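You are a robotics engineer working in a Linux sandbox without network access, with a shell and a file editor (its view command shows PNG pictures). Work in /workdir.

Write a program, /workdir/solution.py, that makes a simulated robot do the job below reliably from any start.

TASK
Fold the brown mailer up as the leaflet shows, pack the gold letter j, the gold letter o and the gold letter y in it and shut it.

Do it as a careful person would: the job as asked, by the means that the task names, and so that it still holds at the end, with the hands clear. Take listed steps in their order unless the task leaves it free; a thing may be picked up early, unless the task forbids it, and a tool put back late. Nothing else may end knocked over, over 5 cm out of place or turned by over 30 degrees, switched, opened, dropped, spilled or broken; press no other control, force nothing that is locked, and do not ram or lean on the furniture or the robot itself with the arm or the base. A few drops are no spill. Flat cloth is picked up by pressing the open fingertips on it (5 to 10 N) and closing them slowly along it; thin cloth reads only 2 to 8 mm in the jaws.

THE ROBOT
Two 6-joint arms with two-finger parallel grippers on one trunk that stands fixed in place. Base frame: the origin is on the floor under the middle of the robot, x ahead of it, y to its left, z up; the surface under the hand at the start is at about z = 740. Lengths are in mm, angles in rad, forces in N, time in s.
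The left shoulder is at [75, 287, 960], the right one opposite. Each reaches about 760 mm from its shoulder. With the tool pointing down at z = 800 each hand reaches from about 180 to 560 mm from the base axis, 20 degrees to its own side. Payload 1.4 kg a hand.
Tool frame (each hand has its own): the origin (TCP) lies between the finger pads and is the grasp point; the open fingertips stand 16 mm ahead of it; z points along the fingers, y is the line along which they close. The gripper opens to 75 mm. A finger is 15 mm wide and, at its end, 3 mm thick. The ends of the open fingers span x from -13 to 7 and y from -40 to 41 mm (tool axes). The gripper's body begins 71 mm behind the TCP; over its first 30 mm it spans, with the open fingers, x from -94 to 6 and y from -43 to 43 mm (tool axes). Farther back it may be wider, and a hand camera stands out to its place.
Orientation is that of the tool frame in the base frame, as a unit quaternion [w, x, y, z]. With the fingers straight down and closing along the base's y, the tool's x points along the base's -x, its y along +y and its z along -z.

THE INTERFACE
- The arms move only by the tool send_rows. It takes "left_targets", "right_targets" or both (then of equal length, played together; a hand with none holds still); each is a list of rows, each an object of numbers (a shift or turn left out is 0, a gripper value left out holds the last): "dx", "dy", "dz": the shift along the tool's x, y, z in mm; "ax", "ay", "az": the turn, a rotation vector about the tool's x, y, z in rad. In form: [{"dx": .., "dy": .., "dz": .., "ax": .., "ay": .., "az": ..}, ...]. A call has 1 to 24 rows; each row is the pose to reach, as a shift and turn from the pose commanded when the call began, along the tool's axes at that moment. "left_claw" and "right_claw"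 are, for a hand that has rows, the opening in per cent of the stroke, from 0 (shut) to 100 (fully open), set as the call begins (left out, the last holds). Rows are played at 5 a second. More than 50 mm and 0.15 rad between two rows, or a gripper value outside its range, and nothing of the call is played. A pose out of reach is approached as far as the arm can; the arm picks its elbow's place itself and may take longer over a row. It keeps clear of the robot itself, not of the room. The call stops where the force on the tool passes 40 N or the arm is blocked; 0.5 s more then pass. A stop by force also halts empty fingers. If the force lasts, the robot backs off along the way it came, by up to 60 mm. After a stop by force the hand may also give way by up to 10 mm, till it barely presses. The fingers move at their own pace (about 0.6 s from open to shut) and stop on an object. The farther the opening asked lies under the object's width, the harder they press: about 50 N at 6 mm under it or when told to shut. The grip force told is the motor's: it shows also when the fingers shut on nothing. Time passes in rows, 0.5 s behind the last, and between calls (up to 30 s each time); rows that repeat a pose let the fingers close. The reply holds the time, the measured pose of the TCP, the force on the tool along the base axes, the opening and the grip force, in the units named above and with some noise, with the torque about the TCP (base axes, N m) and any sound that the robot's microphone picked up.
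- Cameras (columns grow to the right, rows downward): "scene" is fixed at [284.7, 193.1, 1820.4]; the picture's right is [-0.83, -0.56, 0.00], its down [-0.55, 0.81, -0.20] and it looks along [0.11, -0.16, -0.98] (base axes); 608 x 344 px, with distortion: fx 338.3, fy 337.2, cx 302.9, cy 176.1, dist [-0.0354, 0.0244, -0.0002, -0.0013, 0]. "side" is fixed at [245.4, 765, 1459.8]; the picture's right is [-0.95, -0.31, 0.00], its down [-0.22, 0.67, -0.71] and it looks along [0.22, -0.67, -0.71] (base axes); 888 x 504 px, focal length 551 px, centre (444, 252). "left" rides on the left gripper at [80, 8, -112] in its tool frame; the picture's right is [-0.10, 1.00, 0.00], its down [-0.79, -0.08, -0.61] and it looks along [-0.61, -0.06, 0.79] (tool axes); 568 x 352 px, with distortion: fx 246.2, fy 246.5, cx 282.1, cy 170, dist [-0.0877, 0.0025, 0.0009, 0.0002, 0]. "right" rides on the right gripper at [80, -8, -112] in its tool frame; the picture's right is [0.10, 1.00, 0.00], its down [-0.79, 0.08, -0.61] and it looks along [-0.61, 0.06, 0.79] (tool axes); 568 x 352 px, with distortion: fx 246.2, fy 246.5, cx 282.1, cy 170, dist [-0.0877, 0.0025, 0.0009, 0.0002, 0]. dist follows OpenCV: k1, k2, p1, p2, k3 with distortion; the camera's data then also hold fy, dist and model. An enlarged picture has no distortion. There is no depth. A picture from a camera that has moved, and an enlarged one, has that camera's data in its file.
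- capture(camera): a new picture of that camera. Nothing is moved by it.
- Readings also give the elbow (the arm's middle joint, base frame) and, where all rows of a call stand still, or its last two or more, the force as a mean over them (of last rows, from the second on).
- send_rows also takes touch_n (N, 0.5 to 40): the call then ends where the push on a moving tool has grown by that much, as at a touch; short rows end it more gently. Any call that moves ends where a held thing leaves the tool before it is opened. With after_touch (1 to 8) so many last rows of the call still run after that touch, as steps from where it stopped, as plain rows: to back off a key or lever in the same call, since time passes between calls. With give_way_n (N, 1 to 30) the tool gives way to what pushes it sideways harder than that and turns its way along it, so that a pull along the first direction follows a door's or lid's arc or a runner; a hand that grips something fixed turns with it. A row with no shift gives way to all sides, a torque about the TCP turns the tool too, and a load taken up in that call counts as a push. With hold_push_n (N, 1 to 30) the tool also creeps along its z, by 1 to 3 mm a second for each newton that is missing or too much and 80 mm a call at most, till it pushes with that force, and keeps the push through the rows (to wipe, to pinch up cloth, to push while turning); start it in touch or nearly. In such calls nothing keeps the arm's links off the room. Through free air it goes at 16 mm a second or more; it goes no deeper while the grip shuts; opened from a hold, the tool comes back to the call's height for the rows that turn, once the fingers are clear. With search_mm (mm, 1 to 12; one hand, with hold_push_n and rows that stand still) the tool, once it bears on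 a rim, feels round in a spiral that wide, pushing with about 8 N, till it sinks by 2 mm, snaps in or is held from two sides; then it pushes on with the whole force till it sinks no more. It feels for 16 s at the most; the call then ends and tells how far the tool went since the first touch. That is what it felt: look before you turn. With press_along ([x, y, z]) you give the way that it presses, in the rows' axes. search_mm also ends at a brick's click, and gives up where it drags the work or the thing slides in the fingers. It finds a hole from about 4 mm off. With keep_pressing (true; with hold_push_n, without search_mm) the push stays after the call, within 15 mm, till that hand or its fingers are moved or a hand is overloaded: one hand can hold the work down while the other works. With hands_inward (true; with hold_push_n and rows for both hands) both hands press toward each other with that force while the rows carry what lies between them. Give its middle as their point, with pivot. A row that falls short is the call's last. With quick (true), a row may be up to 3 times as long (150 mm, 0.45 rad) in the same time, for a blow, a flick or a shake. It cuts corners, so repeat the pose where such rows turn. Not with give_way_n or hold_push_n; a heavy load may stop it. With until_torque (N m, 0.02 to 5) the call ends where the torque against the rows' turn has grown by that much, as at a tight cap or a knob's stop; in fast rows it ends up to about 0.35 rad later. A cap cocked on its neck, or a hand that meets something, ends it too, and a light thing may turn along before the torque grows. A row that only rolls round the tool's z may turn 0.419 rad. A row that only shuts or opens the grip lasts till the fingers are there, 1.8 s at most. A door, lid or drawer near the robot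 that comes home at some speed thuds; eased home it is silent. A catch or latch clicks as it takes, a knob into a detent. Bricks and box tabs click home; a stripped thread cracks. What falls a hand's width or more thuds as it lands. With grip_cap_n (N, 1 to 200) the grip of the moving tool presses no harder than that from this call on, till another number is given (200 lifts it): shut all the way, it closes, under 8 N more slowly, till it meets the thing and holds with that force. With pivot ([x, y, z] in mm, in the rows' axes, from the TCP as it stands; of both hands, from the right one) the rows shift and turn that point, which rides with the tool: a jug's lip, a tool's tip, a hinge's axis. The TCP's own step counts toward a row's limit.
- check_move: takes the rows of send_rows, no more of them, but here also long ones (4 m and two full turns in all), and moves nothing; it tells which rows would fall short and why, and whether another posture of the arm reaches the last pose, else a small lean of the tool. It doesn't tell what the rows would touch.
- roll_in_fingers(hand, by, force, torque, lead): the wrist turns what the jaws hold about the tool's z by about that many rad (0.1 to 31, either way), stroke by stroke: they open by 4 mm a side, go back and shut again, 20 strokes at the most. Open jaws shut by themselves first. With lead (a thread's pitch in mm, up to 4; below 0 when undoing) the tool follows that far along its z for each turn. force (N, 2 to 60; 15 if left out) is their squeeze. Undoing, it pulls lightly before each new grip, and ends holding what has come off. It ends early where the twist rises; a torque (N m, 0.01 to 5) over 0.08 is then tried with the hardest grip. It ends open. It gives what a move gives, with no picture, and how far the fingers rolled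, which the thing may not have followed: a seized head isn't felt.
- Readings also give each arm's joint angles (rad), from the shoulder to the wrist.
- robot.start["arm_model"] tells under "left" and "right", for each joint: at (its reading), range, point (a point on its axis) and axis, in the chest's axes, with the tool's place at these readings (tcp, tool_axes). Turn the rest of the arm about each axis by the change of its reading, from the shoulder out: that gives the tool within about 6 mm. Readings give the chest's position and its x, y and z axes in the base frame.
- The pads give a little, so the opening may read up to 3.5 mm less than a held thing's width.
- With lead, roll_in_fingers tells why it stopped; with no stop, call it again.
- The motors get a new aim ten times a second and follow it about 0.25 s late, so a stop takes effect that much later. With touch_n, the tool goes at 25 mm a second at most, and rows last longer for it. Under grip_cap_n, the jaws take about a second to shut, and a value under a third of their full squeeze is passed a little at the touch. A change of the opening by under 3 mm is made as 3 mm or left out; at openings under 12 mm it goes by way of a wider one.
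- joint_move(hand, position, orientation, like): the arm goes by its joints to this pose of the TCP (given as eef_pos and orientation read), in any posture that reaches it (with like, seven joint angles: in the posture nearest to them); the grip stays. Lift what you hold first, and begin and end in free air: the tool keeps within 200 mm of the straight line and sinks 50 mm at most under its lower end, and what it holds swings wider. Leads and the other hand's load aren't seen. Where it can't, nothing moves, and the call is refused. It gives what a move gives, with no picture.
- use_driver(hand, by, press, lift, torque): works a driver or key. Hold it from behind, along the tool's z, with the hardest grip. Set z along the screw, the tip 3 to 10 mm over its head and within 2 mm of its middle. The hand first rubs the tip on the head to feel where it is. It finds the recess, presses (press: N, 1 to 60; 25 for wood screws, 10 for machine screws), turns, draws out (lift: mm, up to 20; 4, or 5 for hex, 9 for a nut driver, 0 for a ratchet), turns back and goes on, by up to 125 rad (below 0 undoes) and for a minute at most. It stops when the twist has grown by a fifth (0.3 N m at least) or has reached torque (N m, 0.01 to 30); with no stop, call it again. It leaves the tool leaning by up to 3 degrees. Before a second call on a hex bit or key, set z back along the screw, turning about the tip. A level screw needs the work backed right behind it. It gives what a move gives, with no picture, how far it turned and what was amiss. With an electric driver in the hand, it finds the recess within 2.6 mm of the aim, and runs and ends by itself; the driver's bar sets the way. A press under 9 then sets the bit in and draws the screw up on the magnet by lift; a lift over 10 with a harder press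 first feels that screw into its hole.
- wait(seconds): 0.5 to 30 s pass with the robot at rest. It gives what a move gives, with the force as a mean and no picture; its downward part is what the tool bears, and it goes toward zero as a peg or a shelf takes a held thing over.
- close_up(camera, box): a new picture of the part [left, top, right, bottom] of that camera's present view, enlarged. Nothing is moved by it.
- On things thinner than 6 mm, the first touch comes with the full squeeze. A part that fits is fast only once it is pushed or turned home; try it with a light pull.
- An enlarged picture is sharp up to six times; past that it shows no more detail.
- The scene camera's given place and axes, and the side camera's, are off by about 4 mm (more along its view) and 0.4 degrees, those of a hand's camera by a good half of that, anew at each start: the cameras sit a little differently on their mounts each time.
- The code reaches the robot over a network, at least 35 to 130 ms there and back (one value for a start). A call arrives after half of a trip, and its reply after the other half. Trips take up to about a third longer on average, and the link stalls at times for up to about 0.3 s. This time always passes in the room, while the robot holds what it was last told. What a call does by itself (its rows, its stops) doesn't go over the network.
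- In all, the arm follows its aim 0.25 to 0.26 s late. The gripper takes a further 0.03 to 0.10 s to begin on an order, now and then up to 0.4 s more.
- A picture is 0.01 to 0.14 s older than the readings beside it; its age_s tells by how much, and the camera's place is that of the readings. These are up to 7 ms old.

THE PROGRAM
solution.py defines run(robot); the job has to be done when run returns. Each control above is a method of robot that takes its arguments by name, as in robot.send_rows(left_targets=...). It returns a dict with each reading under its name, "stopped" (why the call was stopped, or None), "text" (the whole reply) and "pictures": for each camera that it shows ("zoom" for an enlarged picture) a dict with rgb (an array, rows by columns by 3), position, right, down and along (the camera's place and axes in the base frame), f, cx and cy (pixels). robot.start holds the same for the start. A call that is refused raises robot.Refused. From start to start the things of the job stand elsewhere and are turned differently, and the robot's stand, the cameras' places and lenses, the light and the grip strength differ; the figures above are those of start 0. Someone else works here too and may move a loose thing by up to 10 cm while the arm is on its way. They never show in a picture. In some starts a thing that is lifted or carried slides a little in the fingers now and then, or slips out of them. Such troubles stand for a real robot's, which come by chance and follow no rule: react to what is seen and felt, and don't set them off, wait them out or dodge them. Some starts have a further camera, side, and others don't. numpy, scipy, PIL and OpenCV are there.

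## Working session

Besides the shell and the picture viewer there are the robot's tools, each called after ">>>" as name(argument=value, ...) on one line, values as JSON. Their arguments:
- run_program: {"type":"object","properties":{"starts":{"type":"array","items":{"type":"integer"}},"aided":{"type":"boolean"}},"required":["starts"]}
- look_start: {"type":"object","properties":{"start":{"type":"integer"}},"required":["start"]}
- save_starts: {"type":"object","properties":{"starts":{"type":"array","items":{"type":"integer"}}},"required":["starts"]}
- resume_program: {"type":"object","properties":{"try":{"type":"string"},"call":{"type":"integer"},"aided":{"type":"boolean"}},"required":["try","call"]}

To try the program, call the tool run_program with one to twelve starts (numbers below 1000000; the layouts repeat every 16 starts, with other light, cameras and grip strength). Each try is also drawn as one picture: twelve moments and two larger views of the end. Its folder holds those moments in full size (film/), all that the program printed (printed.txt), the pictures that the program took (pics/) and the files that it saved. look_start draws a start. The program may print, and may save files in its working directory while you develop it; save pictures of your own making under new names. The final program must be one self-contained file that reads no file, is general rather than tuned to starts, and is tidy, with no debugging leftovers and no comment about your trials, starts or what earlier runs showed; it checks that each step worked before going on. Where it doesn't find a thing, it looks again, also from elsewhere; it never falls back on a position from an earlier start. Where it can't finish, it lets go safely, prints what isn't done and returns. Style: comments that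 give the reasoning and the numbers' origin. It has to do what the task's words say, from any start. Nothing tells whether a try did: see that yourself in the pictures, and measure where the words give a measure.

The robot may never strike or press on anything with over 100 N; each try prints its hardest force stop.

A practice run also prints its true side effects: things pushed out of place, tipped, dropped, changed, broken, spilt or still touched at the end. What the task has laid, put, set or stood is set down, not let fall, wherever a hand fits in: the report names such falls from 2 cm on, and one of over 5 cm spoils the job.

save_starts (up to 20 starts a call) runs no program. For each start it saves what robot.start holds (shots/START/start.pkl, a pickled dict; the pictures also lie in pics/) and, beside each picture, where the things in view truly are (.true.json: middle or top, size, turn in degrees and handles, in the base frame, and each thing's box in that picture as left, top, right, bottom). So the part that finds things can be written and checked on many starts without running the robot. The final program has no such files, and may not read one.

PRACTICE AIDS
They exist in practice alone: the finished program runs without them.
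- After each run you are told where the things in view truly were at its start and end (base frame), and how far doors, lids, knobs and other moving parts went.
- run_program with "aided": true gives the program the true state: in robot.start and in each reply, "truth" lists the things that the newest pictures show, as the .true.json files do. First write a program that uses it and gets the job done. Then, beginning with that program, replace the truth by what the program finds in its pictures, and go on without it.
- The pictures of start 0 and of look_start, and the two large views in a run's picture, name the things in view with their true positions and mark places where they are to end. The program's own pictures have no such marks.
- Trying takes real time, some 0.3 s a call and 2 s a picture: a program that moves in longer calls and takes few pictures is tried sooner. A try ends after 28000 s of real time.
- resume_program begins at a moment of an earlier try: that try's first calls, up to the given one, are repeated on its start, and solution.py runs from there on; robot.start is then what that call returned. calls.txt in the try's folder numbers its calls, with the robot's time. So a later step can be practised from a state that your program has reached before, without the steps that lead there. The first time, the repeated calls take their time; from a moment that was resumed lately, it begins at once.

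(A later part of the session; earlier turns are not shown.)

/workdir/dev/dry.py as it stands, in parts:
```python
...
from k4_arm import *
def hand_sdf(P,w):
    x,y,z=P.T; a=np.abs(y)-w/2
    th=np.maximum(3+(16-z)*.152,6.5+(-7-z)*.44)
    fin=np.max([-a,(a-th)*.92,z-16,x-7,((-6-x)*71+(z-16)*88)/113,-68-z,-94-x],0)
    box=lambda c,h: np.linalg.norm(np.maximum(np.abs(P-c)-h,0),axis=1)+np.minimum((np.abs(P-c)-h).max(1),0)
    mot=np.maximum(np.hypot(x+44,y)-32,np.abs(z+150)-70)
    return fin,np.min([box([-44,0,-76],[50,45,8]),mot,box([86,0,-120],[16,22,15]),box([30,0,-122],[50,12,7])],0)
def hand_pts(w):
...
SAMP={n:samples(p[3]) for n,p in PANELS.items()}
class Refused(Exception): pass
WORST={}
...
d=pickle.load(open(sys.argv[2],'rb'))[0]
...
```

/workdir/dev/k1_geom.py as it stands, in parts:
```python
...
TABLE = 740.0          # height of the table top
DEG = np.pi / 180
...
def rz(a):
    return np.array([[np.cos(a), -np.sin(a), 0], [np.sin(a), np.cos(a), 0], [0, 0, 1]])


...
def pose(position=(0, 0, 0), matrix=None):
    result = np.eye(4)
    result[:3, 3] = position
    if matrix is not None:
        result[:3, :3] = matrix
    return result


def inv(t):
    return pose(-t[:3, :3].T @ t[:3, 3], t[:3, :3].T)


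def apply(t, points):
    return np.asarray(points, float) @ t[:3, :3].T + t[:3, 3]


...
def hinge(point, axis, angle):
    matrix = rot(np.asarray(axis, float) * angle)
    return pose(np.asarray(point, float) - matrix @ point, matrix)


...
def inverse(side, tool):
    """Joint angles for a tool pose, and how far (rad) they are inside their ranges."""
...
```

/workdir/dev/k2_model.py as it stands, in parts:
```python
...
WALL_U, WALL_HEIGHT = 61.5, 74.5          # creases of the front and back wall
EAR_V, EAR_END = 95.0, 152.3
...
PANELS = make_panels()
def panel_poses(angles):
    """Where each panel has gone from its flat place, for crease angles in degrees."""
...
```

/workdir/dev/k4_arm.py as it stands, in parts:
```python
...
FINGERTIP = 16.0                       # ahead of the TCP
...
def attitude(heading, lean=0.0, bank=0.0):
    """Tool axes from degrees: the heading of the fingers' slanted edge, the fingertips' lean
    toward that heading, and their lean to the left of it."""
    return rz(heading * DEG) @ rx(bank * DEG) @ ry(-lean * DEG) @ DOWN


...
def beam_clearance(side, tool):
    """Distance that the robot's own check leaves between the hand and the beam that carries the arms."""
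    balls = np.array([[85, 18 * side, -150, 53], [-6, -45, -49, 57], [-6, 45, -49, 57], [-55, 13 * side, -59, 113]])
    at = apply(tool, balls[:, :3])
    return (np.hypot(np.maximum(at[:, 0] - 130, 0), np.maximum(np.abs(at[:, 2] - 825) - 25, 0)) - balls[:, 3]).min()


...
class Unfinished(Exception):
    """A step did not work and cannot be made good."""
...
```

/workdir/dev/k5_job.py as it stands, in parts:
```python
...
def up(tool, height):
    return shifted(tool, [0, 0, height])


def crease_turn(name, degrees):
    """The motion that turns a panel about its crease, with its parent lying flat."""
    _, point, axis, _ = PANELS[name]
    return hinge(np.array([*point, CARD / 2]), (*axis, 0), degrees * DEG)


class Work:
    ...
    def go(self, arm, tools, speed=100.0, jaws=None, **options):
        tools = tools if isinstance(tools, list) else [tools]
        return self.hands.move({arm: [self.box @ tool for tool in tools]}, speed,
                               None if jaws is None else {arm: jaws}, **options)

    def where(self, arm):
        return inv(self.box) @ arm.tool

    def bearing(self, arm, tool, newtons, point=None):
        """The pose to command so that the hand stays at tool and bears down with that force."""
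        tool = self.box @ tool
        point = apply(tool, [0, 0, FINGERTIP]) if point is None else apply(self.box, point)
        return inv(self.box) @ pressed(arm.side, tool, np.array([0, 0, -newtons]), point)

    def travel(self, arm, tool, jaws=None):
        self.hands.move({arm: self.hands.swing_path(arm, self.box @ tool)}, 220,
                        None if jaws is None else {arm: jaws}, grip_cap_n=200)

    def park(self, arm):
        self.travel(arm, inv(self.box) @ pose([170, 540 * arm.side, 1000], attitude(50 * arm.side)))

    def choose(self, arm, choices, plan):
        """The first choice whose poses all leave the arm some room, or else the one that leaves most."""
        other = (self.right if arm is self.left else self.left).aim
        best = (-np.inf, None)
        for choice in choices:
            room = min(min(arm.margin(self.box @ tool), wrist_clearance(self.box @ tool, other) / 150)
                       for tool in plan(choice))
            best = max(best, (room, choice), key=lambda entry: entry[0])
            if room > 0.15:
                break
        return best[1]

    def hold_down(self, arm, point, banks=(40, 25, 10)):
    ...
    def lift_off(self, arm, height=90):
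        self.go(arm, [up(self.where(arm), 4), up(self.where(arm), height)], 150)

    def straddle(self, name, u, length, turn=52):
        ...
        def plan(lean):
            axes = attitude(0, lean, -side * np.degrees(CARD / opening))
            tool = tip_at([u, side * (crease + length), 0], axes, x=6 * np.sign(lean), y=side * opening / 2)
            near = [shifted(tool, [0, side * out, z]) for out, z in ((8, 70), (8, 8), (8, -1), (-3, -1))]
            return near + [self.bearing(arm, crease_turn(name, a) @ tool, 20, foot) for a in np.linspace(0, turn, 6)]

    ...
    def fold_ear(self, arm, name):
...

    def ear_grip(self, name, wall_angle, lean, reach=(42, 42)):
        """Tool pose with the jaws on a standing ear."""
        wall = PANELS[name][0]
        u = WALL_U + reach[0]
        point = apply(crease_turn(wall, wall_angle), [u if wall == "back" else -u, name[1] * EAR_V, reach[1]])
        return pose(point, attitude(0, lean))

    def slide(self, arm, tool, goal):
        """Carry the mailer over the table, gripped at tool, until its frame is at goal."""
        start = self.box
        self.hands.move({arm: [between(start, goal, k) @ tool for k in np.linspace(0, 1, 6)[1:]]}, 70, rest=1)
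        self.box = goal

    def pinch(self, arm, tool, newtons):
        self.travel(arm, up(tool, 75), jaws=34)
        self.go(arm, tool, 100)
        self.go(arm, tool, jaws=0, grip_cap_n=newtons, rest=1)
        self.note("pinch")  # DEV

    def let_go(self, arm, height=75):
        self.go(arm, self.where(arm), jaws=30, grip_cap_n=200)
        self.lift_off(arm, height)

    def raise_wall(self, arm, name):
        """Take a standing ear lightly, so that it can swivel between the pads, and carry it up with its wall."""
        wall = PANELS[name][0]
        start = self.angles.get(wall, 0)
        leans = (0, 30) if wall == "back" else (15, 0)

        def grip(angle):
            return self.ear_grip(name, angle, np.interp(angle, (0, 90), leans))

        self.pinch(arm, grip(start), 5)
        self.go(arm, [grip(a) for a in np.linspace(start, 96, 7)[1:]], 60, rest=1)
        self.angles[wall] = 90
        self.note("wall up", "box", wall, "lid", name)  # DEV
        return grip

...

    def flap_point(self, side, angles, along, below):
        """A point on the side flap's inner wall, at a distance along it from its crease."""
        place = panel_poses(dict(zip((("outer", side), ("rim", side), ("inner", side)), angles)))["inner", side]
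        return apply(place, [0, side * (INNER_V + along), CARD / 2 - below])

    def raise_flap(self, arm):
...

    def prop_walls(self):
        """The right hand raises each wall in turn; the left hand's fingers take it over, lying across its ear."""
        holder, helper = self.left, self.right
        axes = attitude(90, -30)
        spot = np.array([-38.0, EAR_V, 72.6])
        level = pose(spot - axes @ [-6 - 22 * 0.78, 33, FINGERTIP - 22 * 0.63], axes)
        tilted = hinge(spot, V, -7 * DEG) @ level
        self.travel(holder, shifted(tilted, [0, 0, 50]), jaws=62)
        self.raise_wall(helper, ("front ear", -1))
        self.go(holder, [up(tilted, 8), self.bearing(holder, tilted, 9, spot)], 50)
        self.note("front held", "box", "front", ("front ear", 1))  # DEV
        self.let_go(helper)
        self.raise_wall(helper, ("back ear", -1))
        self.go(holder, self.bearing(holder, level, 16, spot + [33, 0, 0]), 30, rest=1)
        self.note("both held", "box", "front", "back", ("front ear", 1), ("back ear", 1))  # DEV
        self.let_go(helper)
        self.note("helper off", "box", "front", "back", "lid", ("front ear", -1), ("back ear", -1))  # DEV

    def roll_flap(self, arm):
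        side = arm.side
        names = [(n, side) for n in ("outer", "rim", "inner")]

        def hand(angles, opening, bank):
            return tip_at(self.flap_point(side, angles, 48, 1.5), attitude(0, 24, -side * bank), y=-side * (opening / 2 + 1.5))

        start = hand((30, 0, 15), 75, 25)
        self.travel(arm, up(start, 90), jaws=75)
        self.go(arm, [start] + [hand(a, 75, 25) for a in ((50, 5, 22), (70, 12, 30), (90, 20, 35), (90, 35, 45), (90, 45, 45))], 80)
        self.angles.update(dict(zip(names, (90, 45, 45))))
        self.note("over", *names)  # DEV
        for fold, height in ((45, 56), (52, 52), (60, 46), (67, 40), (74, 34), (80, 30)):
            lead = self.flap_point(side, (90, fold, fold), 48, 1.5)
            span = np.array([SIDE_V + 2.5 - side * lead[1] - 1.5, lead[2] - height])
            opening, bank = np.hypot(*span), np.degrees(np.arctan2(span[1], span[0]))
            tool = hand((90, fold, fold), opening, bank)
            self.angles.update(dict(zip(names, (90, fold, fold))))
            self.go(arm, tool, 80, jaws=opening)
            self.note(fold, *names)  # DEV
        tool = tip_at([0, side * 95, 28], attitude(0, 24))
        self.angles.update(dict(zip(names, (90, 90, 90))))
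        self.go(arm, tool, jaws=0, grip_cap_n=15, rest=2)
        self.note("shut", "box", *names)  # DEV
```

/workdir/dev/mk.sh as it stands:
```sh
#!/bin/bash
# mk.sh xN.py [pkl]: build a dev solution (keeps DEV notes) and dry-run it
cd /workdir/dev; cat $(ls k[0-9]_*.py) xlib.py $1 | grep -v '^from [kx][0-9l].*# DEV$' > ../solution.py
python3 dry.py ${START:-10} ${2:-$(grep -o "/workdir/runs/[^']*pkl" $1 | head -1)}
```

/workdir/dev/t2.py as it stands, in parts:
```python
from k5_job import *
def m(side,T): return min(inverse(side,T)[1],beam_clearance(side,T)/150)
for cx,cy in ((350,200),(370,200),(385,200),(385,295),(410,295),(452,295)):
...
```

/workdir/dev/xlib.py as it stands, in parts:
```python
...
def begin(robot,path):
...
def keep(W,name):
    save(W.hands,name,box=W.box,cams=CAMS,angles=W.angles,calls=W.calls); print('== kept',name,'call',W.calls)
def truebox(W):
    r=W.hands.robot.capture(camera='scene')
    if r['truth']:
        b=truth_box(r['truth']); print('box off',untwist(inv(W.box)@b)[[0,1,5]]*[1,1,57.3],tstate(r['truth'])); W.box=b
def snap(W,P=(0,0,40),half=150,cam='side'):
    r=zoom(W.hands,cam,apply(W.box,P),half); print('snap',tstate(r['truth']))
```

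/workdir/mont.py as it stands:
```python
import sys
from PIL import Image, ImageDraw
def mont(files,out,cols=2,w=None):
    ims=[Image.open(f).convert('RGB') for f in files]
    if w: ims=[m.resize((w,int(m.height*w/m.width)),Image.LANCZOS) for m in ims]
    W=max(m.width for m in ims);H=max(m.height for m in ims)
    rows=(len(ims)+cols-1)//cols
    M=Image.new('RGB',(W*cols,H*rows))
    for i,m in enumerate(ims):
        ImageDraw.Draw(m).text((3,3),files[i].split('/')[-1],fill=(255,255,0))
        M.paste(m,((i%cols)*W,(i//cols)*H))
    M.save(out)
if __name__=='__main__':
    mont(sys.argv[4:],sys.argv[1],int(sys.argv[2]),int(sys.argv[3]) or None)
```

View /workdir/runs/022_start10/film.png

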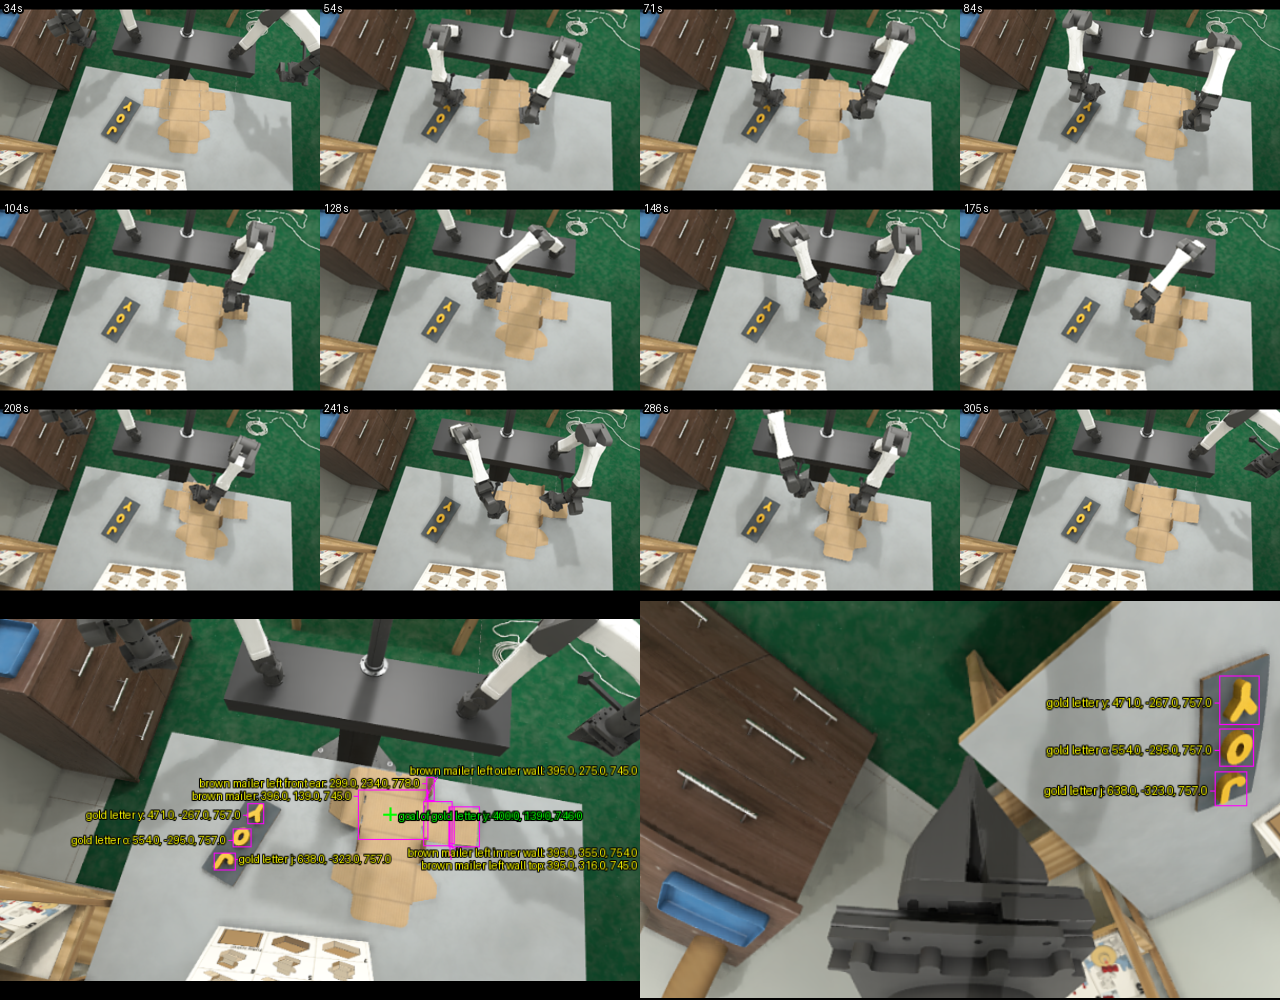

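```bash
cd /workdir/dev; python3 - <<'E'
s=open('k5_job.py').read()
a=s.index("    def ear_grip("); b=s.index("    def slide(")
s=s[:a]+'''    def ear_grip(self, name, wall_angle, lean, reach=(44, 48)):
        """Tool pose with the jaws on a standing ear."""
        wall = PANELS[name][0]
        u = WALL_U + reach[0]
        point = apply(crease_turn(wall, wall_angle), [u if wall == "back" else -u, name[1] * EAR_V, reach[1]])
        return pose(point, attitude(0, lean))

'''+s[b:]
a=s.index("    def raise_wall("); b=s.index("    def flap_point(")
s=s[:a]+'''    def raise_wall(self, wall, goal, end_lean):
        """Pinch the wall's left ear and turn the hand with it about the crease, as far toward goal as it can."""
        arm, start, way = self.left, self.angles.get(wall, 0), 1 if wall == "back" else -1

        def plan(choice):
            lean, turn = choice
            grip = self.ear_grip((wall + " ear", 1), start, lean, (53, 42) if wall == "back" else (54, 30))
            return [up(grip, 60)] + [crease_turn(wall, a) @ grip for a in np.linspace(0, turn, 6)]

        lean, turn = self.choose(arm, [(end_lean - way * (turn + spare), turn) for turn in np.arange(goal - start, 20, -4)
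                                       for spare in (0, 5, 10, 15)], plan, 0.07)
        path = plan((lean, turn))[1:]
        self.pinch(arm, path[0], 25)
        self.go(arm, path[1:], 60, rest=1)
        self.angles[wall] = start + turn
        self.note("wall %d+%d lean %d" % (start, turn, lean), "box", wall, "lid", (wall + " ear", 1))  # DEV
        return path[0], start

    def crease_wall(self, wall, end_lean):
        grip, start = self.raise_wall(wall, 95, end_lean)
        top = self.angles[wall]
        rest = self.angles[wall] = 0.6 * (top - 15) - (7 if wall == "back" else 2)
        self.go(self.left, [crease_turn(wall, a - start) @ grip for a in np.linspace(top, rest, 5)], 70)
        self.let_go(self.left)
        self.note("free %d" % rest, "box", wall, "lid", (wall + " ear", 1))  # DEV

'''+s[b:]
a=s.index("    def prop_walls("); b=s.index("    def roll_flap(")
s=s[:a]+'''    def prop_walls(self):
        """The left hand raises each wall in turn; the right hand's fingers take it over, lying across its ear."""
        holder, helper = self.right, self.left
        spot = np.array([-36.0, -EAR_V, 72.6])

        def plan(lean):
            axes = attitude(90, lean)
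            level = pose(spot - axes @ [7, 36, FINGERTIP - 20], axes)
            tilted = hinge(spot, V, -8 * DEG) @ level
            return [up(tilted, 50), up(tilted, 12), self.bearing(holder, tilted, 12, spot),
                    self.bearing(holder, level, 20, spot + [36, 0, 0])]

        path = plan(self.choose(holder, (55, 60), plan))
        self.travel(holder, path[0], jaws=68)
        self.raise_wall("front", 94, -24)
        self.go(holder, path[1:3], 50, rest=1)
        self.note("front held", "box", "front", ("front ear", -1))  # DEV
        self.let_go(helper)
        self.note("helper off", "box", "front", ("front ear", -1))  # DEV
        self.raise_wall("back", 95, 46)
        self.go(holder, path[3], 30, rest=1)
        self.note("both held", "box", "front", "back", ("front ear", -1), ("back ear", -1))  # DEV
        self.let_go(helper)
        self.angles.update(front=90, back=90)
        self.note("helper off", "box", "front", "back", "lid", ("front ear", 1), ("back ear", 1))  # DEV

'''+s[b:]
s=s.replace("def choose(self, arm, choices, plan):","def choose(self, arm, choices, plan, enough=0.15):").replace("if room > 0.15:","if room > enough:")
s=s.replace("((8, 70), (8, 8), (8, -1), (-3, -1))","((12, 70), (12, 8), (12, -1), (-3, -1))")
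open('k5_job.py','w').write(s)
E
cat > x9.py <<'E'
from xlib import *  # DEV
def run(robot):
    W=begin(robot,'/workdir/runs/022_start10/b.pkl'); L,R=W.left,W.right
    note=W.note; W.note=lambda t,*a,**k: note(t,*a,**k) if t not in('grip','hold','raised','scooped','over','pinch') else None
    if os.environ.get('BOX'): b=eval(os.environ['BOX']); W.box=pose([b[0],b[1],TABLE],rz(b[2]*DEG))
    W.park(R); n=('front ear',-1); W.angles[n]=0; W.straddle(n,-82,57.3)
    W.hold_down(L,[-20,60,3]); W.fold_ear(R,('front ear',-1));  W.lift_off(L); W.park(R); truebox(W)
    W.stage='slide'; g=W.ear_grip(('back ear',1),0,15); W.pinch(L,g,25); W.slide(L,g,pose([385,200,TABLE])); W.let_go(L)
    for wall,el in (('front',-35),('front',-35),('back',55),('back',52)):
        truebox(W); W.stage=wall; W.crease_wall(wall,el)
    truebox(W); W.stage='flap'
    W.hold_down(R,[-10,-20,3],(12,25)); W.raise_flap(L); W.lift_off(R)
    W.park(L); truebox(W); keep(W,'c'); snap(W,half=170)
    W.stage='prop'; W.prop_walls(); keep(W,'d'); snap(W,half=170)
E
CARD=1 ./mk.sh x9.py 2>&1 | grep -v ' -[12] call'; echo; ./mk.sh x9.py
```

```text
!! back raise_wall 648 l card ('front ear', 1) -15 call 44 
!! back crease_wall 657 l card ('front ear', 1) -14 call 45 
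!! prop travel 626 l joint 3 call 76 [-0.   1.   0.8  1.5  0.  -0. ]
dry ok, calls 84
!! prop travel 626 l joint 3 call 76 [-0.   1.   0.8  1.5  0.  -0. ]
dry ok, calls 84
```

```bash
cd /workdir/dev; cat > t3.py <<'E'
from k2_model import *
def mom(ang):
    P=panel_poses(ang); tot=0;A=0
    for n,p in PANELS.items():
        c=np.array(p[3],np.float32); m=cv2.moments(c); a=abs(m['m00']); ce=apply(P[n],[m['m10']/m['m00'],m['m01']/m['m00'],1.5]); tot+=a*ce[0];A+=a
    return tot/A,A
e={(n,s):90 for n in('front ear','back ear') for s in(1,-1)}
for f,b in((0,0),(0,10),(0,23),(0,36),(22,23),(43,23),(43,36),(43,45),(90,36),(90,90)):
    print(f,b,mom({**e,'front':f,'back':b}))
print(mom({**e,'front':90,'back':90,'lid':-20}))
E
python3 t3.py
```

```text
0 0 (np.float64(64.04433527378309), 146672.09104047762)
0 10 (np.float64(63.01927448181208), 146672.09104047762)
0 23 (np.float64(59.40510587934731), 146672.09104047762)
0 36 (np.float64(53.38975123265179), 146672.09104047762)
22 23 (np.float64(60.31806292305684), 146672.09104047762)
43 23 (np.float64(61.793994847905786), 146672.09104047762)
43 36 (np.float64(55.77864020121028), 146672.09104047762)
43 45 (np.float64(50.36511141737043), 146672.09104047762)
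90 36 (np.float64(60.12958886311358), 146672.09104047762)
90 90 (np.float64(17.90261026946339), 146672.09104047762)
(np.float64(26.267974825909526), 146672.09104047762)
```

```bash
cd /workdir/dev; python3 - <<'E'
s=open('x9.py').read()
s=s.replace("""    for wall,el in (('front',-35),('front',-35),('back',55),('back',52)):
        truebox(W); W.stage=wall; W.crease_wall(wall,el)
    truebox(W); W.stage='flap'""","""    truebox(W); W.hold_down(R,[-30,-140,3],(22,10))
    for wall,el in (('back',55),('front',-32),('front',-32),('back',47)):
        W.stage=wall; W.crease_wall(wall,el); truebox(W)
    W.lift_off(R); W.stage='flap'""")
open('x9.py','w').write(s)
E
CARD=1 ./mk.sh x9.py 2>&1 | grep -v ' -[12] call'; echo; ./mk.sh x9.py
```

```text
!! back raise_wall 648 l card ('front ear', 1) -9 call 30 
!! back crease_wall 657 l card ('front ear', 1) -9 call 31 
dry ok, calls 86
dry ok, calls 86
```

```bash
cd /workdir/dev; sed -i "s/(('back',55),/(('back',49),/" x9.py; CARD=1 ./mk.sh x9.py 2>&1 | grep -v ' -[12] call'; echo; ./mk.sh x9.py
```

```text
!! back raise_wall 648 l card ('front ear', 1) -4 call 54 
!! back crease_wall 657 l card ('front ear', 1) -4 call 55 
dry ok, calls 86
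dry ok, calls 86
```

```bash
cd /workdir/dev; sed -i "s/('back',47))/('back',45))/" x9.py; CARD=1 ./mk.sh x9.py 2>&1 | grep -v ' -[12] call'; ./mk.sh x9.py
```

```text
!! prop travel 626 l joint 3 call 78 [-0.   1.   0.7  1.5  0.  -0. ]
dry ok, calls 86!! prop travel 626 l joint 3 call 78 [-0.   1.   0.7  1.5  0.  -0. ]
dry ok, calls 86
```

>>> resume_program(try="runs/022_start10", call=121, aided=true)

```text
start 10: the program ran to its end; ended at 420 s after 86 calls; force stops 1, the hardest at 40 N; side effects: joy box right front ear is still touched; picture: runs/023_start10/film.png
truly, at the start (base frame, mm): brown mailer middle [358.0, 60.0, 741.0], turned -82.0 degrees; gold letter j middle [638.0, -323.0, 757.0], turned -109.0 degrees; brown mailer inside top [362.0, 60.0, 743.0], turned -82.0 degrees; gold letter o middle [554.0, -295.0, 757.0], turned -109.0 degrees; gold letter y middle [471.0, -267.0, 757.0], turned -109.0 degrees; brown mailer front wall middle [260.0, 46.0, 741.0], turned to 0.0 degrees (shut 90.0, open 0.0); brown mailer right front ear middle [278.0, -75.0, 741.0], turned to 0.0 degrees (shut 90.0, open 0.0); brown mailer right outer wall middle [376.0, -75.0, 741.0], turned to 0.0 degrees (shut 90.0, open 0.0); brown mailer left front ear middle [245.0, 168.0, 741.0], turned to -0.0 degrees (shut 90.0, open 0.0); brown mailer right wall top middle [382.0, -116.0, 741.0], turned to 0.0 degrees (shut 90.0, open 0.0); brown mailer left outer wall middle [340.0, 194.0, 741.0], turned to 0.0 degrees (shut 90.0, open 0.0); brown mailer back wall middle [456.0, 73.0, 741.0], turned to -0.0 degrees (shut 90.0, open 0.0); brown mailer right back ear middle [471.0, -49.0, 741.0], turned to 0.0 degrees (shut 90.0, open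 0.0); brown mailer right inner wall middle [387.0, -156.0, 741.0], turned to 0.0 degrees (shut 90.0, open 0.0); brown mailer left wall top middle [335.0, 235.0, 741.0], turned to 0.0 degrees (shut 90.0, open 0.0); brown mailer left back ear middle [439.0, 194.0, 741.0], turned to 0.0 degrees (shut 90.0, open 0.0)
truly, at the end (base frame, mm): brown mailer middle [384.0, 206.0, 755.0], turned -93.0 degrees; gold letter j middle [638.0, -323.0, 757.0], turned -109.0 degrees; brown mailer inside top [388.0, 206.0, 756.0], turned -93.0 degrees; gold letter o middle [554.0, -295.0, 757.0], turned -109.0 degrees; gold letter y middle [471.0, -267.0, 757.0], turned -109.0 degrees; brown mailer right front ear middle [318.0, 112.0, 814.0], turned to 85.8 degrees (shut 90.0, open 0.0); brown mailer right outer wall middle [377.0, 70.0, 755.0], turned to 0.0 degrees (shut 90.0, open 0.0); brown mailer right back ear middle [470.0, 106.0, 775.0], turned to 88.7 degrees (shut 90.0, open 0.0); brown mailer left inner wall middle [410.0, 387.0, 833.0], turned to 25.5 degrees (shut 90.0, open 0.0); brown mailer left wall top middle [402.0, 367.0, 800.0], turned to 1.1 degrees (shut 90.0, open 0.0); brown mailer right wall top middle [375.0, 29.0, 756.0], turned to 0.3 degrees (shut 90.0, open 0.0); brown mailer left back ear middle [479.0, 297.0, 775.0], turned to 89.7 degrees (shut 90.0, open 0.0); brown mailer left outer wall middle [395.0, 335.0, 776.0], turned to 35.7 degrees (shut 90.0, open 0.0); brown mailer left front ear middle [327.0, 304.0, 814.0], turned to 89.4 degrees (shut 90.0, open 0.0); brown mailer front wall middle [300.0, 210.0, 798.0], turned to 38.2 degrees (shut 90.0, open 0.0); brown mailer back wall middle [481.0, 201.0, 748.0], turned to 22.4 degrees (shut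 90.0, open 0.0)
truly, parts that move: brown mailer front wall turns from 90 (shut) to 0 (open) degrees: 0 at the start, -4.1 to 66.9 on the way, 38.2 at the end; brown mailer right front ear turns from 90 (shut) to 0 (open) degrees: 0 at the start, 0 to 172 on the way, 85.8 at the end; brown mailer right outer wall turns from 90 (shut) to 0 (open) degrees: 0 at the start, -0.2 to 3.4 on the way, 0 at the end; brown mailer left front ear turns from 90 (shut) to 0 (open) degrees: -0 at the start, -0 to 172 on the way, 89.4 at the end; brown mailer right wall top turns from 90 (shut) to 0 (open) degrees: 0 at the start, -1.4 to 0.7 on the way, 0.3 at the end; brown mailer left outer wall turns from 90 (shut) to 0 (open) degrees: 0 at the start, -0.1 to 85.4 on the way, 35.7 at the end; brown mailer back wall turns from 90 (shut) to 0 (open) degrees: -0 at the start, -0.8 to 68.1 on the way, 22.4 at the end; brown mailer right back ear turns from 90 (shut) to 0 (open) degrees: 0 at the start, 0 to 172 on the way, 88.7 at the end
=0 Lt=-1 Lw=1 Rbe=90 Tk=0
wall 0+51 lean -2 l tip [76. 96. 62.] F [ 1. -0.  1.] w 2.2 box[384, 201, 742] y-1 t0 B=49 Lbe=92 Lid=0
free 14 l tip [104.  96. 126.] F [-2. -0. -2.] w 30.3 box[384, 201, 742] y-1 t0 B=14 Lbe=90 Lid=-0
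box off [0. 0. 0.] box[384, 201, 742] y-1 t0 B=14 F=0 Lbe=90 Lid=-0 Lo=0 Lw=1 Rbe=90 Rfe=90 Ri=14 Ro=-0 Rt=0
wall 0+39 lean 7 l tip [-92.  96.  46.] F [-3.  0.  0.] w 2.2 box[384, 202, 742] y-1 t0 F=39 Lfe=92
free 12 l tip [-109.  103.  100.] F [-1. -0. -2.] w 30.3 box[384, 202, 742] y-1 t0 F=13 Lfe=90
box off [-0.  1.  0.] box[384, 202, 742] y-1 t0 B=14 F=13 Lfe=90 Li=16 Lo=0 Lt=-1 Rbe=90 Rfe=90 Ri=14 Ro=-0 Rt=0
wall 12+42 lean 10 l tip [-76.  96.  51.] F [-3.  1.  0.] w 2.2 box[385, 202, 742] y-1 t0 F=55 Lfe=92
free 21 l tip [-100.  101.  110.] F [-1.  0. -2.] w 30.3 box[385, 202, 742] y-1 t0 F=23 Lfe=90
box off [1. 0. 0.] box[385, 202, 742] y-1 t0 B=14 F=23 Lfe=90 Li=16 Lo=0 Lt=-1 Rbe=90 Rfe=90 Ri=15 Ro=-0 Rt=0
wall 14+48 lean -3 l tip [62. 97. 62.] F [-3.  1.  3.] w 2.2 box[385, 203, 741] y-1 t0 B=60 Lbe=92 Lid=-0
free 21 l tip [ 97.  96. 129.] F [-2.  1. -2.] w 30.3 box[385, 203, 742] y-1 t0 B=19 Lbe=90 Lid=-0
box off [-0.  1.  0.] box[385, 203, 742] y-1 t0 B=19 F=23 Lbe=90 Lid=-0 Lo=0 Lw=1 Rbe=90 Rfe=90 Ri=15 Ro=-0 Rt=0
flap up l tip [  2.  53. 116.] F [-0.  1.  1.] w 0.0 Li=53 Lo=85 Lt=12
free l tip [ -2. 203. 161.] F [-2. -2. -1.] w 0.0 Li=26 Lo=38 Lt=1
box off [ 4.  -0.9  0. ] box[389, 202, 763] y-1 t20 B=20 F=23 Lbe=90 Lfe=90 Lo=38 Lt=1 Rbe=90 Rfe=90 Ri=15 Ro=0 Rt=0
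== kept c call 190
snap box[389, 202, 763] y-1 t20 B=20 F=23 Lbe=90 Lfe=90 Lo=38 Lt=1 Rbe=90 Rfe=90 Ri=15 Ro=0 Rt=0
wall 21+40 lean 16 l tip [-71.  97.  55.] F [-4. -1.  3.] w 2.2 box[390, 206, 749] y1 t7 F=60 Lfe=94
front held r tip [ -3. -74.  77.] F [-0. -2. 14.] w 67.7 box[395, 207, 747] y-1 t3 F=65 Rfe=89
helper off l tip [-66. 102. 127.] F [-1.  1. -1.] w 30.3 box[395, 208, 741] y-1 t0 F=65 Rfe=83
wall 21+49 lean -3 l tip [55. 97. 59.] F [ 4.  1. -2.] w 2.2 box[395, 206, 743] y-3 t1 B=68 Lbe=93
  * 204 stops so far: 2, the hardest at 40 N | stopped in row 12 (right hand): the arm was blocked; the commanded pose is now the measured one
both held r tip [  9. -62.  79.] F [ 0. -0.  0.] w 67.7 box[394, 206, 743] y-3 t1 B=67 Rbe=92 Rfe=86
helper off l tip [ 52.  97. 132.] F [ 0. -1. -2.] w 30.3 box[384, 206, 755] y-3 t13 B=22 F=38 Lbe=90 Lfe=89
== kept d call 206
snap box[384, 206, 755] y-3 t13 B=22 F=38 Lbe=90 Lfe=89 Li=26 Lo=36 Lt=1 Rbe=89 Rfe=86 Ro=0 Rt=0
```

```bash
cd /workdir/dev; python3 - <<'E'
s=open('dry.py').read()
a=s.index("def hand_sdf"); b=s.index("class Refused")
open('clr.py','w').write("from k5_job import *\n"+s[a:b]+'''
def clear(T,w,ang,skip=(),detail=False):
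    """T in box frame"""
    best=(apply(T,hand_pts(w))[hand_pts(w)[:,2]<-20][:,2].min(),'table')
    for n,M in panel_poses(ang).items():
        if n in skip: continue
        P=apply(inv(T)@M,SAMP[n]); f,bd=hand_sdf(P,w); f=np.where(P[:,2]>-4,99,f)
        best=min(best,(min(f.min(),bd.min()),str(n)))
    return best if detail else best[0]
def m(side,T): return min(inverse(side,T)[1],beam_clearance(side,T)/150)
EARS={(n,s):90 for n in('front ear','back ear') for s in(1,-1)}
''')
E
cat > t4.py <<'E'
from clr import *
def best(box,wall,start,other,h,e,side=1):
    sg=1 if wall=='back' else -1; ow='front' if sg>0 else 'back'
    p=apply(crease_turn(wall,start),[sg*(WALL_U+h),95*side,e]); res=(0,0,'')
    for lean in (range(-24,10,3) if sg>0 else range(36,0,-3)):
        g=pose(p,attitude(0,lean))
        if m(1,box@g)<.09: continue
        for t in range(30,100-start,3):
            T=crease_turn(wall,t)@g; c=clear(T,3,{**EARS,wall:start+t,ow:other},[(wall+' ear',side)],True)
            if m(1,box@T)<.09: why='arm';break
            if c[0]<5: why=c[1];break
            why='end'
        return '%d+%d(%d..%d %s)'%(start,t-3,lean,lean+sg*(t-3),why[:9])
for cx in (370,400):
  box=pose([cx,200,TABLE])
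  for side in (1,-1):
   for h,e in ((30,44),(42,44),(54,34)):
    print(cx,side,h,e,'F|0',best(box,'front',0,0,h,e,side),best(box,'front',30,0,h,e,side),'F|36',best(box,'front',38,36,h,e,side),'B|38',best(box,'back',0,38,h,e,side),best(box,'back',28,38,h,e,side),'B|90',best(box,'back',36,90,h,e,side))
E
python3 t4.py
```

```text
370 1 30 44 F|0 0+42(12..-30 ('back ea) 30+39(21..-18 ('back ea) F|36 38+30(21..-9 ('back ea) B|38 0+51(-15..36 ('front e) 28+57(-21..36 ('front e) B|90 36+27(-21..6 lid)
370 1 42 44 F|0 0+48(12..-36 ('back ea) 30+42(18..-24 ('back ea) F|36 38+33(21..-12 ('back ea) B|38 0+54(-15..39 ('front e) 28+60(-18..42 front) B|90 36+27(-18..9 ('wing', )
370 1 54 34 F|0 0+51(6..-45 arm) 30+42(15..-27 ('back ea) F|36 38+36(18..-18 ('back ea) B|38 0+48(-12..36 ('front e) 28+57(-15..42 ('front e) B|90 36+27(-15..12 lid)
370 -1 30 44 F|0 0+42(12..-30 ('back ea) 30+39(21..-18 ('back ea) F|36 38+30(21..-9 ('back ea) B|38 0+39(-6..33 ('front e) 28+48(-12..36 ('front e) B|90 36+27(-15..12 lid)
370 -1 42 44 F|0 0+48(12..-36 arm) 30+42(18..-24 ('back ea) F|36 38+33(21..-12 ('back ea) B|38 0+39(-3..36 ('front e) 28+51(-9..42 ('front e) B|90 36+51(-12..39 ('front e)
370 -1 54 34 F|0 0+45(6..-39 arm) 30+42(15..-27 ('back ea) F|36 38+36(18..-18 ('back ea) B|38 0+39(-3..36 ('front e) 28+45(-6..39 ('front e) B|90 36+27(-9..18 ('wing', )
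400 1 30 44 F|0 0+45(18..-27 ('back ea) 30+42(27..-15 ('back ea) F|36 38+36(30..-6 ('back ea) B|38 0+42(-9..33 ('front e) 28+51(-15..36 ('front e) B|90 36+27(-15..12 lid)
400 1 42 44 F|0 0+51(15..-36 arm) 30+48(27..-21 ('back ea) F|36 38+36(27..-9 ('back ea) B|38 0+42(-6..36 ('front e) 28+54(-12..42 front) B|90 36+51(-12..39 ('front e)
400 1 54 34 F|0 0+51(12..-39 arm) 30+48(21..-27 ('back ea) F|36 38+42(24..-18 ('back ea) B|38 0+39(-3..36 ('front e) 28+51(-9..42 ('front e) B|90 36+27(-9..18 ('wing', )
400 -1 30 44 F|0 0+45(18..-27 ('back ea) 30+42(27..-15 ('back ea) F|36 38+36(30..-6 ('back ea) B|38 0+33(0..33 ('front e) 28+42(-6..36 ('front e) B|90 36+42(-6..36 ('front e)
400 -1 42 44 F|0 0+45(15..-30 arm) 30+48(27..-21 ('back ea) F|36 38+36(27..-9 ('back ea) B|38 0+30(3..33 ('front e) 28+45(-3..42 ('front e) B|90 36+48(-3..45 ('front e)
400 -1 54 34 F|0 0+45(12..-33 arm) 30+48(21..-27 arm) F|36 38+42(24..-18 ('back ea) B|38 0+30(6..36 ('front e) 28+39(0..39 ('front e) B|90 36+57(0..57 ('front e)
```

```bash
cd /workdir/dev; python3 - <<'E'
s=open('k5_job.py').read()
a=s.index("    def raise_wall("); b=s.index("    def flap_point(")
s=s[:a]+'''    def raise_wall(self, wall, enough):
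        """Pinch the wall's left ear and turn the hand with it about the crease.  The wrist has 50 to 60 degrees
        for that; each stroke leaves the wall higher, and the last one keeps hold of it."""
        arm, way = self.left, 1 if wall == "back" else -1
        for stroke in range(6):
            start = self.angles.get(wall, 0)

            def plan(choice):
                lean, turn = choice
                grip = self.ear_grip((wall + " ear", 1), start, lean, (54, 34))
                above = pose(grip[:3, 3] + [0, 0, 50], attitude(0, lean + 8 * way))
                return [above] + [crease_turn(wall, a) @ grip for a in np.linspace(0, turn, 6)]

            def last_lean(angle):
                return np.interp(angle, (50, 90), (48, 56) if wall == "back" else (-44, -26))

            choices = [(last_lean(start + turn) - way * (turn + spare), turn)
                       for turn in np.arange(min(93 - start, 72), 20, -3) for spare in (0, 4, 8, 12)]
            lean, turn = self.choose(arm, choices, plan, 0.05)
            path = plan((lean, turn))
            self.pinch(arm, path[1], path[0])
            self.go(arm, path[2:], 60, rest=1)
            top = self.angles[wall] = start + turn
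            self.note("wall %d+%d lean %d" % (start, turn, lean), "box", wall, "lid", (wall + " ear", 1))  # DEV
            if top >= enough:
                return
            rest = self.angles[wall] = 0.6 * (top - 15) - (7 if wall == "back" else 0)
            self.go(arm, [crease_turn(wall, a - start) @ path[1] for a in np.linspace(top, rest, 5)], 70)
            self.let_go(arm, 50)
        raise Unfinished(f"the {wall} wall could not be raised")

'''+s[b:]
a=s.index("    def pinch("); b=s.index("    def let_go(")
s=s[:a]+'''    def pinch(self, arm, tool, above):
        self.travel(arm, above, jaws=34)
        self.go(arm, tool, 100)
        self.go(arm, tool, jaws=0, grip_cap_n=25, rest=1)
        self.note("pinch")  # DEV

'''+s[b:]
a=s.index("    def prop_walls("); b=s.index("    def roll_flap(")
s=s[:a]+'''    def prop_walls(self):
        """The left hand raises each wall in turn; the right hand's fingers take it over, lying across its ear."""
        holder, helper = self.right, self.left
        axes = attitude(90, 55)

        def finger(angle, tilt, newtons):
            spot = apply(crease_turn("front", angle), [-WALL_U - 70.9, -EAR_V, 28])
            tool = hinge(spot, V, -tilt * DEG) @ pose(spot - axes @ [7, 36, FINGERTIP - 22], axes)
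            return self.bearing(holder, tool, newtons, spot + [0 if tilt else 30, 0, 0])

        self.raise_wall("front", 74)
        angle = self.angles["front"]
        self.travel(holder, up(finger(angle, 10, 0), 45), jaws=66)
        self.go(holder, [up(finger(angle, 10, 0), 10), finger(angle, 10, 7)], 50, rest=1)
        self.note("front held", "box", "front", ("front ear", -1))  # DEV
        self.let_go(helper, 50)
        self.go(holder, [finger(a, 10, 8) for a in np.linspace(angle, 92, 4)], 40, rest=1)
        self.angles["front"] = 90
        self.note("front up", "box", "front", ("front ear", -1))  # DEV
        self.raise_wall("back", 86)
        self.go(holder, finger(92, 0, 13), 30, rest=1)
        self.note("both held", "box", "front", "back", ("front ear", -1), ("back ear", -1))  # DEV
        self.let_go(helper, 50)
        self.angles["back"] = 90
        self.note("helper off", "box", "front", "back", "lid", ("front ear", 1), ("back ear", 1))  # DEV

'''+s[b:]
open('k5_job.py','w').write(s)
E
cat > x9.py <<'E'
from xlib import *  # DEV
def run(robot):
    W=begin(robot,'/workdir/runs/022_start10/b.pkl'); L,R=W.left,W.right
    note=W.note; W.note=lambda t,*a,**k: note(t,*a,**k) if t not in('grip','hold','raised','scooped','over','pinch','free') else None
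    if os.environ.get('BOX'): b=eval(os.environ['BOX']); W.box=pose([b[0],b[1],TABLE],rz(b[2]*DEG))
    W.park(R); n=('front ear',-1); W.angles[n]=0; W.straddle(n,-82,57.3)
    W.hold_down(L,[-20,60,3]); W.fold_ear(R,('front ear',-1));  W.lift_off(L); W.park(R); truebox(W)
    W.stage='slide'; g=W.ear_grip(('back ear',1),0,15); W.pinch(L,g,up(g,70)); W.slide(L,g,pose([380,200,TABLE])); W.let_go(L)
    truebox(W); W.stage='flap'
    W.hold_down(R,[-10,-20,3],(25,12)); W.raise_flap(L); W.lift_off(R)
    W.park(L); truebox(W); keep(W,'c'); snap(W,half=170)
    W.stage='prop'; W.prop_walls(); keep(W,'d'); snap(W,half=170)
E
CARD=1 ./mk.sh x9.py 2>&1 | grep -v ' -[12] call'; echo; ./mk.sh x9.py
```

```text
!! slide slide 622 l card ('back ear', 1) -3 call 21 
!! prop raise_wall 656 l joint 5 call 39 [-0.   1.   1.4  1.5  0.  -0. ]
!! prop raise_wall 662 l joint 5 call 40 [-0.   1.   1.4  1.5  0.  -0. ]
!! prop pinch 627 l joint 7 call 67 [-0.   1.3  0.7  1.5  0.  -0. ]
!! prop pinch 628 l joint 7 call 68 [-0.   1.3  0.7  1.5  0.  -0. ]
!! prop prop_walls 715 r card ('wing', -1) -4 call 70 
!! prop prop_walls 715 r card lid -3 call 70 
dry ok, calls 74
!! prop raise_wall 656 l joint 5 call 39 [-0.   1.   1.4  1.5  0.  -0. ]
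!! prop raise_wall 662 l joint 5 call 40 [-0.   1.   1.4  1.5  0.  -0. ]
!! prop pinch 627 l joint 7 call 67 [-0.   1.3  0.7  1.5  0.  -0. ]
!! prop pinch 628 l joint 7 call 68 [-0.   1.3  0.7  1.5  0.  -0. ]
dry ok, calls 74
```

>>> resume_program(try="runs/022_start10", call=121, aided=true)

```text
start 10: the program ran to its end; ended at 402 s after 74 calls; force stops 0; side effects: joy box right back ear is still touched; picture: runs/024_start10/film.png
truly, at the start (base frame, mm): brown mailer middle [358.0, 60.0, 741.0], turned -82.0 degrees; gold letter j middle [638.0, -323.0, 757.0], turned -109.0 degrees; brown mailer inside top [362.0, 60.0, 743.0], turned -82.0 degrees; gold letter o middle [554.0, -295.0, 757.0], turned -109.0 degrees; gold letter y middle [471.0, -267.0, 757.0], turned -109.0 degrees; brown mailer front wall middle [260.0, 46.0, 741.0], turned to 0.0 degrees (shut 90.0, open 0.0); brown mailer right front ear middle [278.0, -75.0, 741.0], turned to 0.0 degrees (shut 90.0, open 0.0); brown mailer right outer wall middle [376.0, -75.0, 741.0], turned to 0.0 degrees (shut 90.0, open 0.0); brown mailer left front ear middle [245.0, 168.0, 741.0], turned to -0.0 degrees (shut 90.0, open 0.0); brown mailer right wall top middle [382.0, -116.0, 741.0], turned to 0.0 degrees (shut 90.0, open 0.0); brown mailer left outer wall middle [340.0, 194.0, 741.0], turned to 0.0 degrees (shut 90.0, open 0.0); brown mailer back wall middle [456.0, 73.0, 741.0], turned to -0.0 degrees (shut 90.0, open 0.0); brown mailer right back ear middle [471.0, -49.0, 741.0], turned to 0.0 degrees (shut 90.0, open 0.0); brown mailer right inner wall middle [387.0, -156.0, 741.0], turned to 0.0 degrees (shut 90.0, open 0.0); brown mailer left wall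 top middle [335.0, 235.0, 741.0], turned to 0.0 degrees (shut 90.0, open 0.0); brown mailer left back ear middle [439.0, 194.0, 741.0], turned to 0.0 degrees (shut 90.0, open 0.0)
truly, at the end (base frame, mm): brown mailer middle [376.0, 194.0, 741.0], turned -87.0 degrees; gold letter j middle [638.0, -323.0, 757.0], turned -109.0 degrees; brown mailer inside top [380.0, 194.0, 743.0], turned -87.0 degrees; gold letter o middle [554.0, -295.0, 757.0], turned -109.0 degrees; gold letter y middle [471.0, -267.0, 757.0], turned -109.0 degrees; brown mailer right back ear middle [417.0, 105.0, 779.0], turned to 97.4 degrees (shut 90.0, open 0.0); brown mailer left lid wing middle [436.0, 313.0, 876.0], turned to 1.0 degrees (shut 90.0, open 0.0); brown mailer left back ear middle [406.0, 291.0, 779.0], turned to 88.1 degrees (shut 90.0, open 0.0); brown mailer right front ear middle [320.0, 92.0, 787.0], turned to 83.6 degrees (shut 90.0, open 0.0); brown mailer right outer wall middle [384.0, 58.0, 742.0], turned to 0.2 degrees (shut 90.0, open 0.0); brown mailer right lid wing middle [449.0, 83.0, 876.0], turned to 0.4 degrees (shut 90.0, open 0.0); brown mailer left front ear middle [309.0, 285.0, 787.0], turned to 89.5 degrees (shut 90.0, open 0.0); brown mailer back wall middle [439.0, 197.0, 779.0], turned to 87.7 degrees (shut 90.0, open 0.0); brown mailer lid middle [443.0, 198.0, 876.0], turned to -0.0 degrees (shut 90.0, open 0.0); brown mailer left outer wall middle [368.0, 330.0, 742.0], turned to 0.1 degrees (shut 90.0, open 0.0); brown mailer right wall top middle [386.0, 17.0, 742.0], turned to -0.6 degrees (shut 90.0, open 0.0)
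truly, parts that move: brown mailer front wall turns from 90 (shut) to 0 (open) degrees: 0 at the start, -0.1 to 89.8 on the way, 89.8 at the end; brown mailer right front ear turns from 90 (shut) to 0 (open) degrees: 0 at the start, 0 to 172 on the way, 83.6 at the end; brown mailer right outer wall turns from 90 (shut) to 0 (open) degrees: 0 at the start, 0 to 0.5 on the way, 0.2 at the end; brown mailer left front ear turns from 90 (shut) to 0 (open) degrees: -0 at the start, -0 to 89.8 on the way, 89.5 at the end; brown mailer right wall top turns from 90 (shut) to 0 (open) degrees: 0 at the start, -0.6 to 0 on the way, -0.6 at the end; brown mailer left outer wall turns from 90 (shut) to 0 (open) degrees: 0 at the start, -0.1 to 0.2 on the way, 0.1 at the end; brown mailer back wall turns from 90 (shut) to 0 (open) degrees: -0 at the start, -0.2 to 87.7 on the way, 87.7 at the end; brown mailer right back ear turns from 90 (shut) to 0 (open) degrees: 0 at the start, 0 to 97.4 on the way, 97.4 at the end
box off [-0.9  4.   0. ] box[362, 193, 742] y1 t0 B=-0 F=0 Lbe=88 Lfe=89 Li=16 Lo=0 Lt=-1 Lw=1 Rbe=90 Rfe=90 Ro=0
box off [ 1. -6.  0.] box[381, 194, 742] y0 t0 B=-0 F=0 Lbe=89 Lfe=89 Li=16 Lid=0 Lo=0 Lt=-1 Lw=1 Rbe=90 Tk=0
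flap up l tip [ -4.  55. 111.] F [ 0.  1. -0.] w 0.0 Lo=0 Lt=-2
box off [0. 0. 0.] box[381, 194, 742] y0 t0 B=-0 F=0 Lbe=89 Lfe=89 Lo=0 Lt=-2 Rbe=90 Rfe=90 Ri=14 Ro=0 Rt=-1
== kept c call 156
snap box[381, 194, 742] y0 t0 B=-0 F=0 Lbe=89 Lfe=89 Lo=0 Lt=-2 Rbe=90 Rfe=90 Ri=14 Ro=0 Rt=-1
wall 0+48 lean 4 l tip [-86.  93.  55.] F [-3. -0.  3.] w 2.2 box[382, 191, 742] y0 t0 F=47 Lfe=90
wall 19+51 lean 16 l tip [-61.  93.  55.] F [-0. -1.  2.] w 2.2 box[383, 191, 742] y0 t0 F=70 Lfe=90
wall 33+50 lean 21 l tip [-45.  93.  49.] F [-1.  0.  3.] w 2.2 box[382, 191, 742] y0 t0 F=83 Lfe=90
front held r tip [-10. -74.  75.] F [-0. -1.  7.] w 66.2 box[382, 191, 741] y0 t0 F=83 Rfe=95
front up r tip [ -2. -72.  72.] F [-1. -0.  8.] w 66.2 box[382, 191, 741] y0 t0 F=89 Rfe=100
wall 0+60 lean -10 l tip [69. 95. 52.] F [1. 1. 0.] w 2.2 box[380, 193, 742] y1 t0 B=59 Lbe=89
wall 20+69 lean -13 l tip [41. 97. 47.] F [0. 1. 0.] w 2.2 box[377, 194, 742] y3 t0 B=88 Lbe=88
both held r tip [ -0. -71.  65.] F [-4. -0. 11.] w 66.2 box[377, 194, 742] y3 t0 B=88 Rbe=97 Rfe=84
helper off l tip [32. 97. 91.] F [ 0.  0. -2.] w 30.3 box[376, 194, 741] y3 t0 B=88 Lbe=88 Lfe=90 Lid=-0
== kept d call 194
snap box[376, 194, 741] y3 t0 B=88 Lbe=88 Lfe=90 Lid=-0 Lo=0 Lw=1 Rbe=97 Rfe=84 Ro=0 Rt=-1 Rw=0
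```

```bash
cd /workdir/runs/024_start10; ls pics film | head -60; sed -n 140,160p calls.txt | cut -c1-200
```

```text
film:
00_241s.png
01_241s.png
02_258s.png
03_275s.png
04_289s.png
05_299s.png
06_316s.png
07_323s.png
08_341s.png
09_362s.png
10_382s.png
11_402s.png

pics:
157_scene.json
157_scene.png
177_scene.json
177_scene.png
184_scene.json
184_scene.png
195_scene.json
195_scene.png
196_zoom.json
196_zoom.png
237_zoom.json
237_zoom.png
140 290.6 s send_rows
141 292.0 s send_rows
142 294.8 s send_rows
143 296.6 s send_rows
144 297.9 s send_rows
145 299.4 s send_rows
146 299.5 s capture
147 304.9 s send_rows
148 305.6 s send_rows
149 308.0 s send_rows
150 310.0 s send_rows
151 313.4 s send_rows
152 316.1 s send_rows
153 318.9 s send_rows
154 320.7 s send_rows
155 323.3 s send_rows
156 323.3 s capture
157 323.4 s close_up
158 326.3 s send_rows
159 327.4 s send_rows
160 330.3 s send_rows
```

```bash
cd /workdir/runs/024_start10; python3 ../../mont.py ../../pics/m.png 2 700 film/06_316s.png film/07_323s.png pics/196_zoom.png pics/237_zoom.png; grep -n "scooped\|flap up" printed.txt
```

```text
3:flap up l tip [ -4.  55. 111.] F [ 0.  1. -0.] w 0.0 Lo=0 Lt=-2
```

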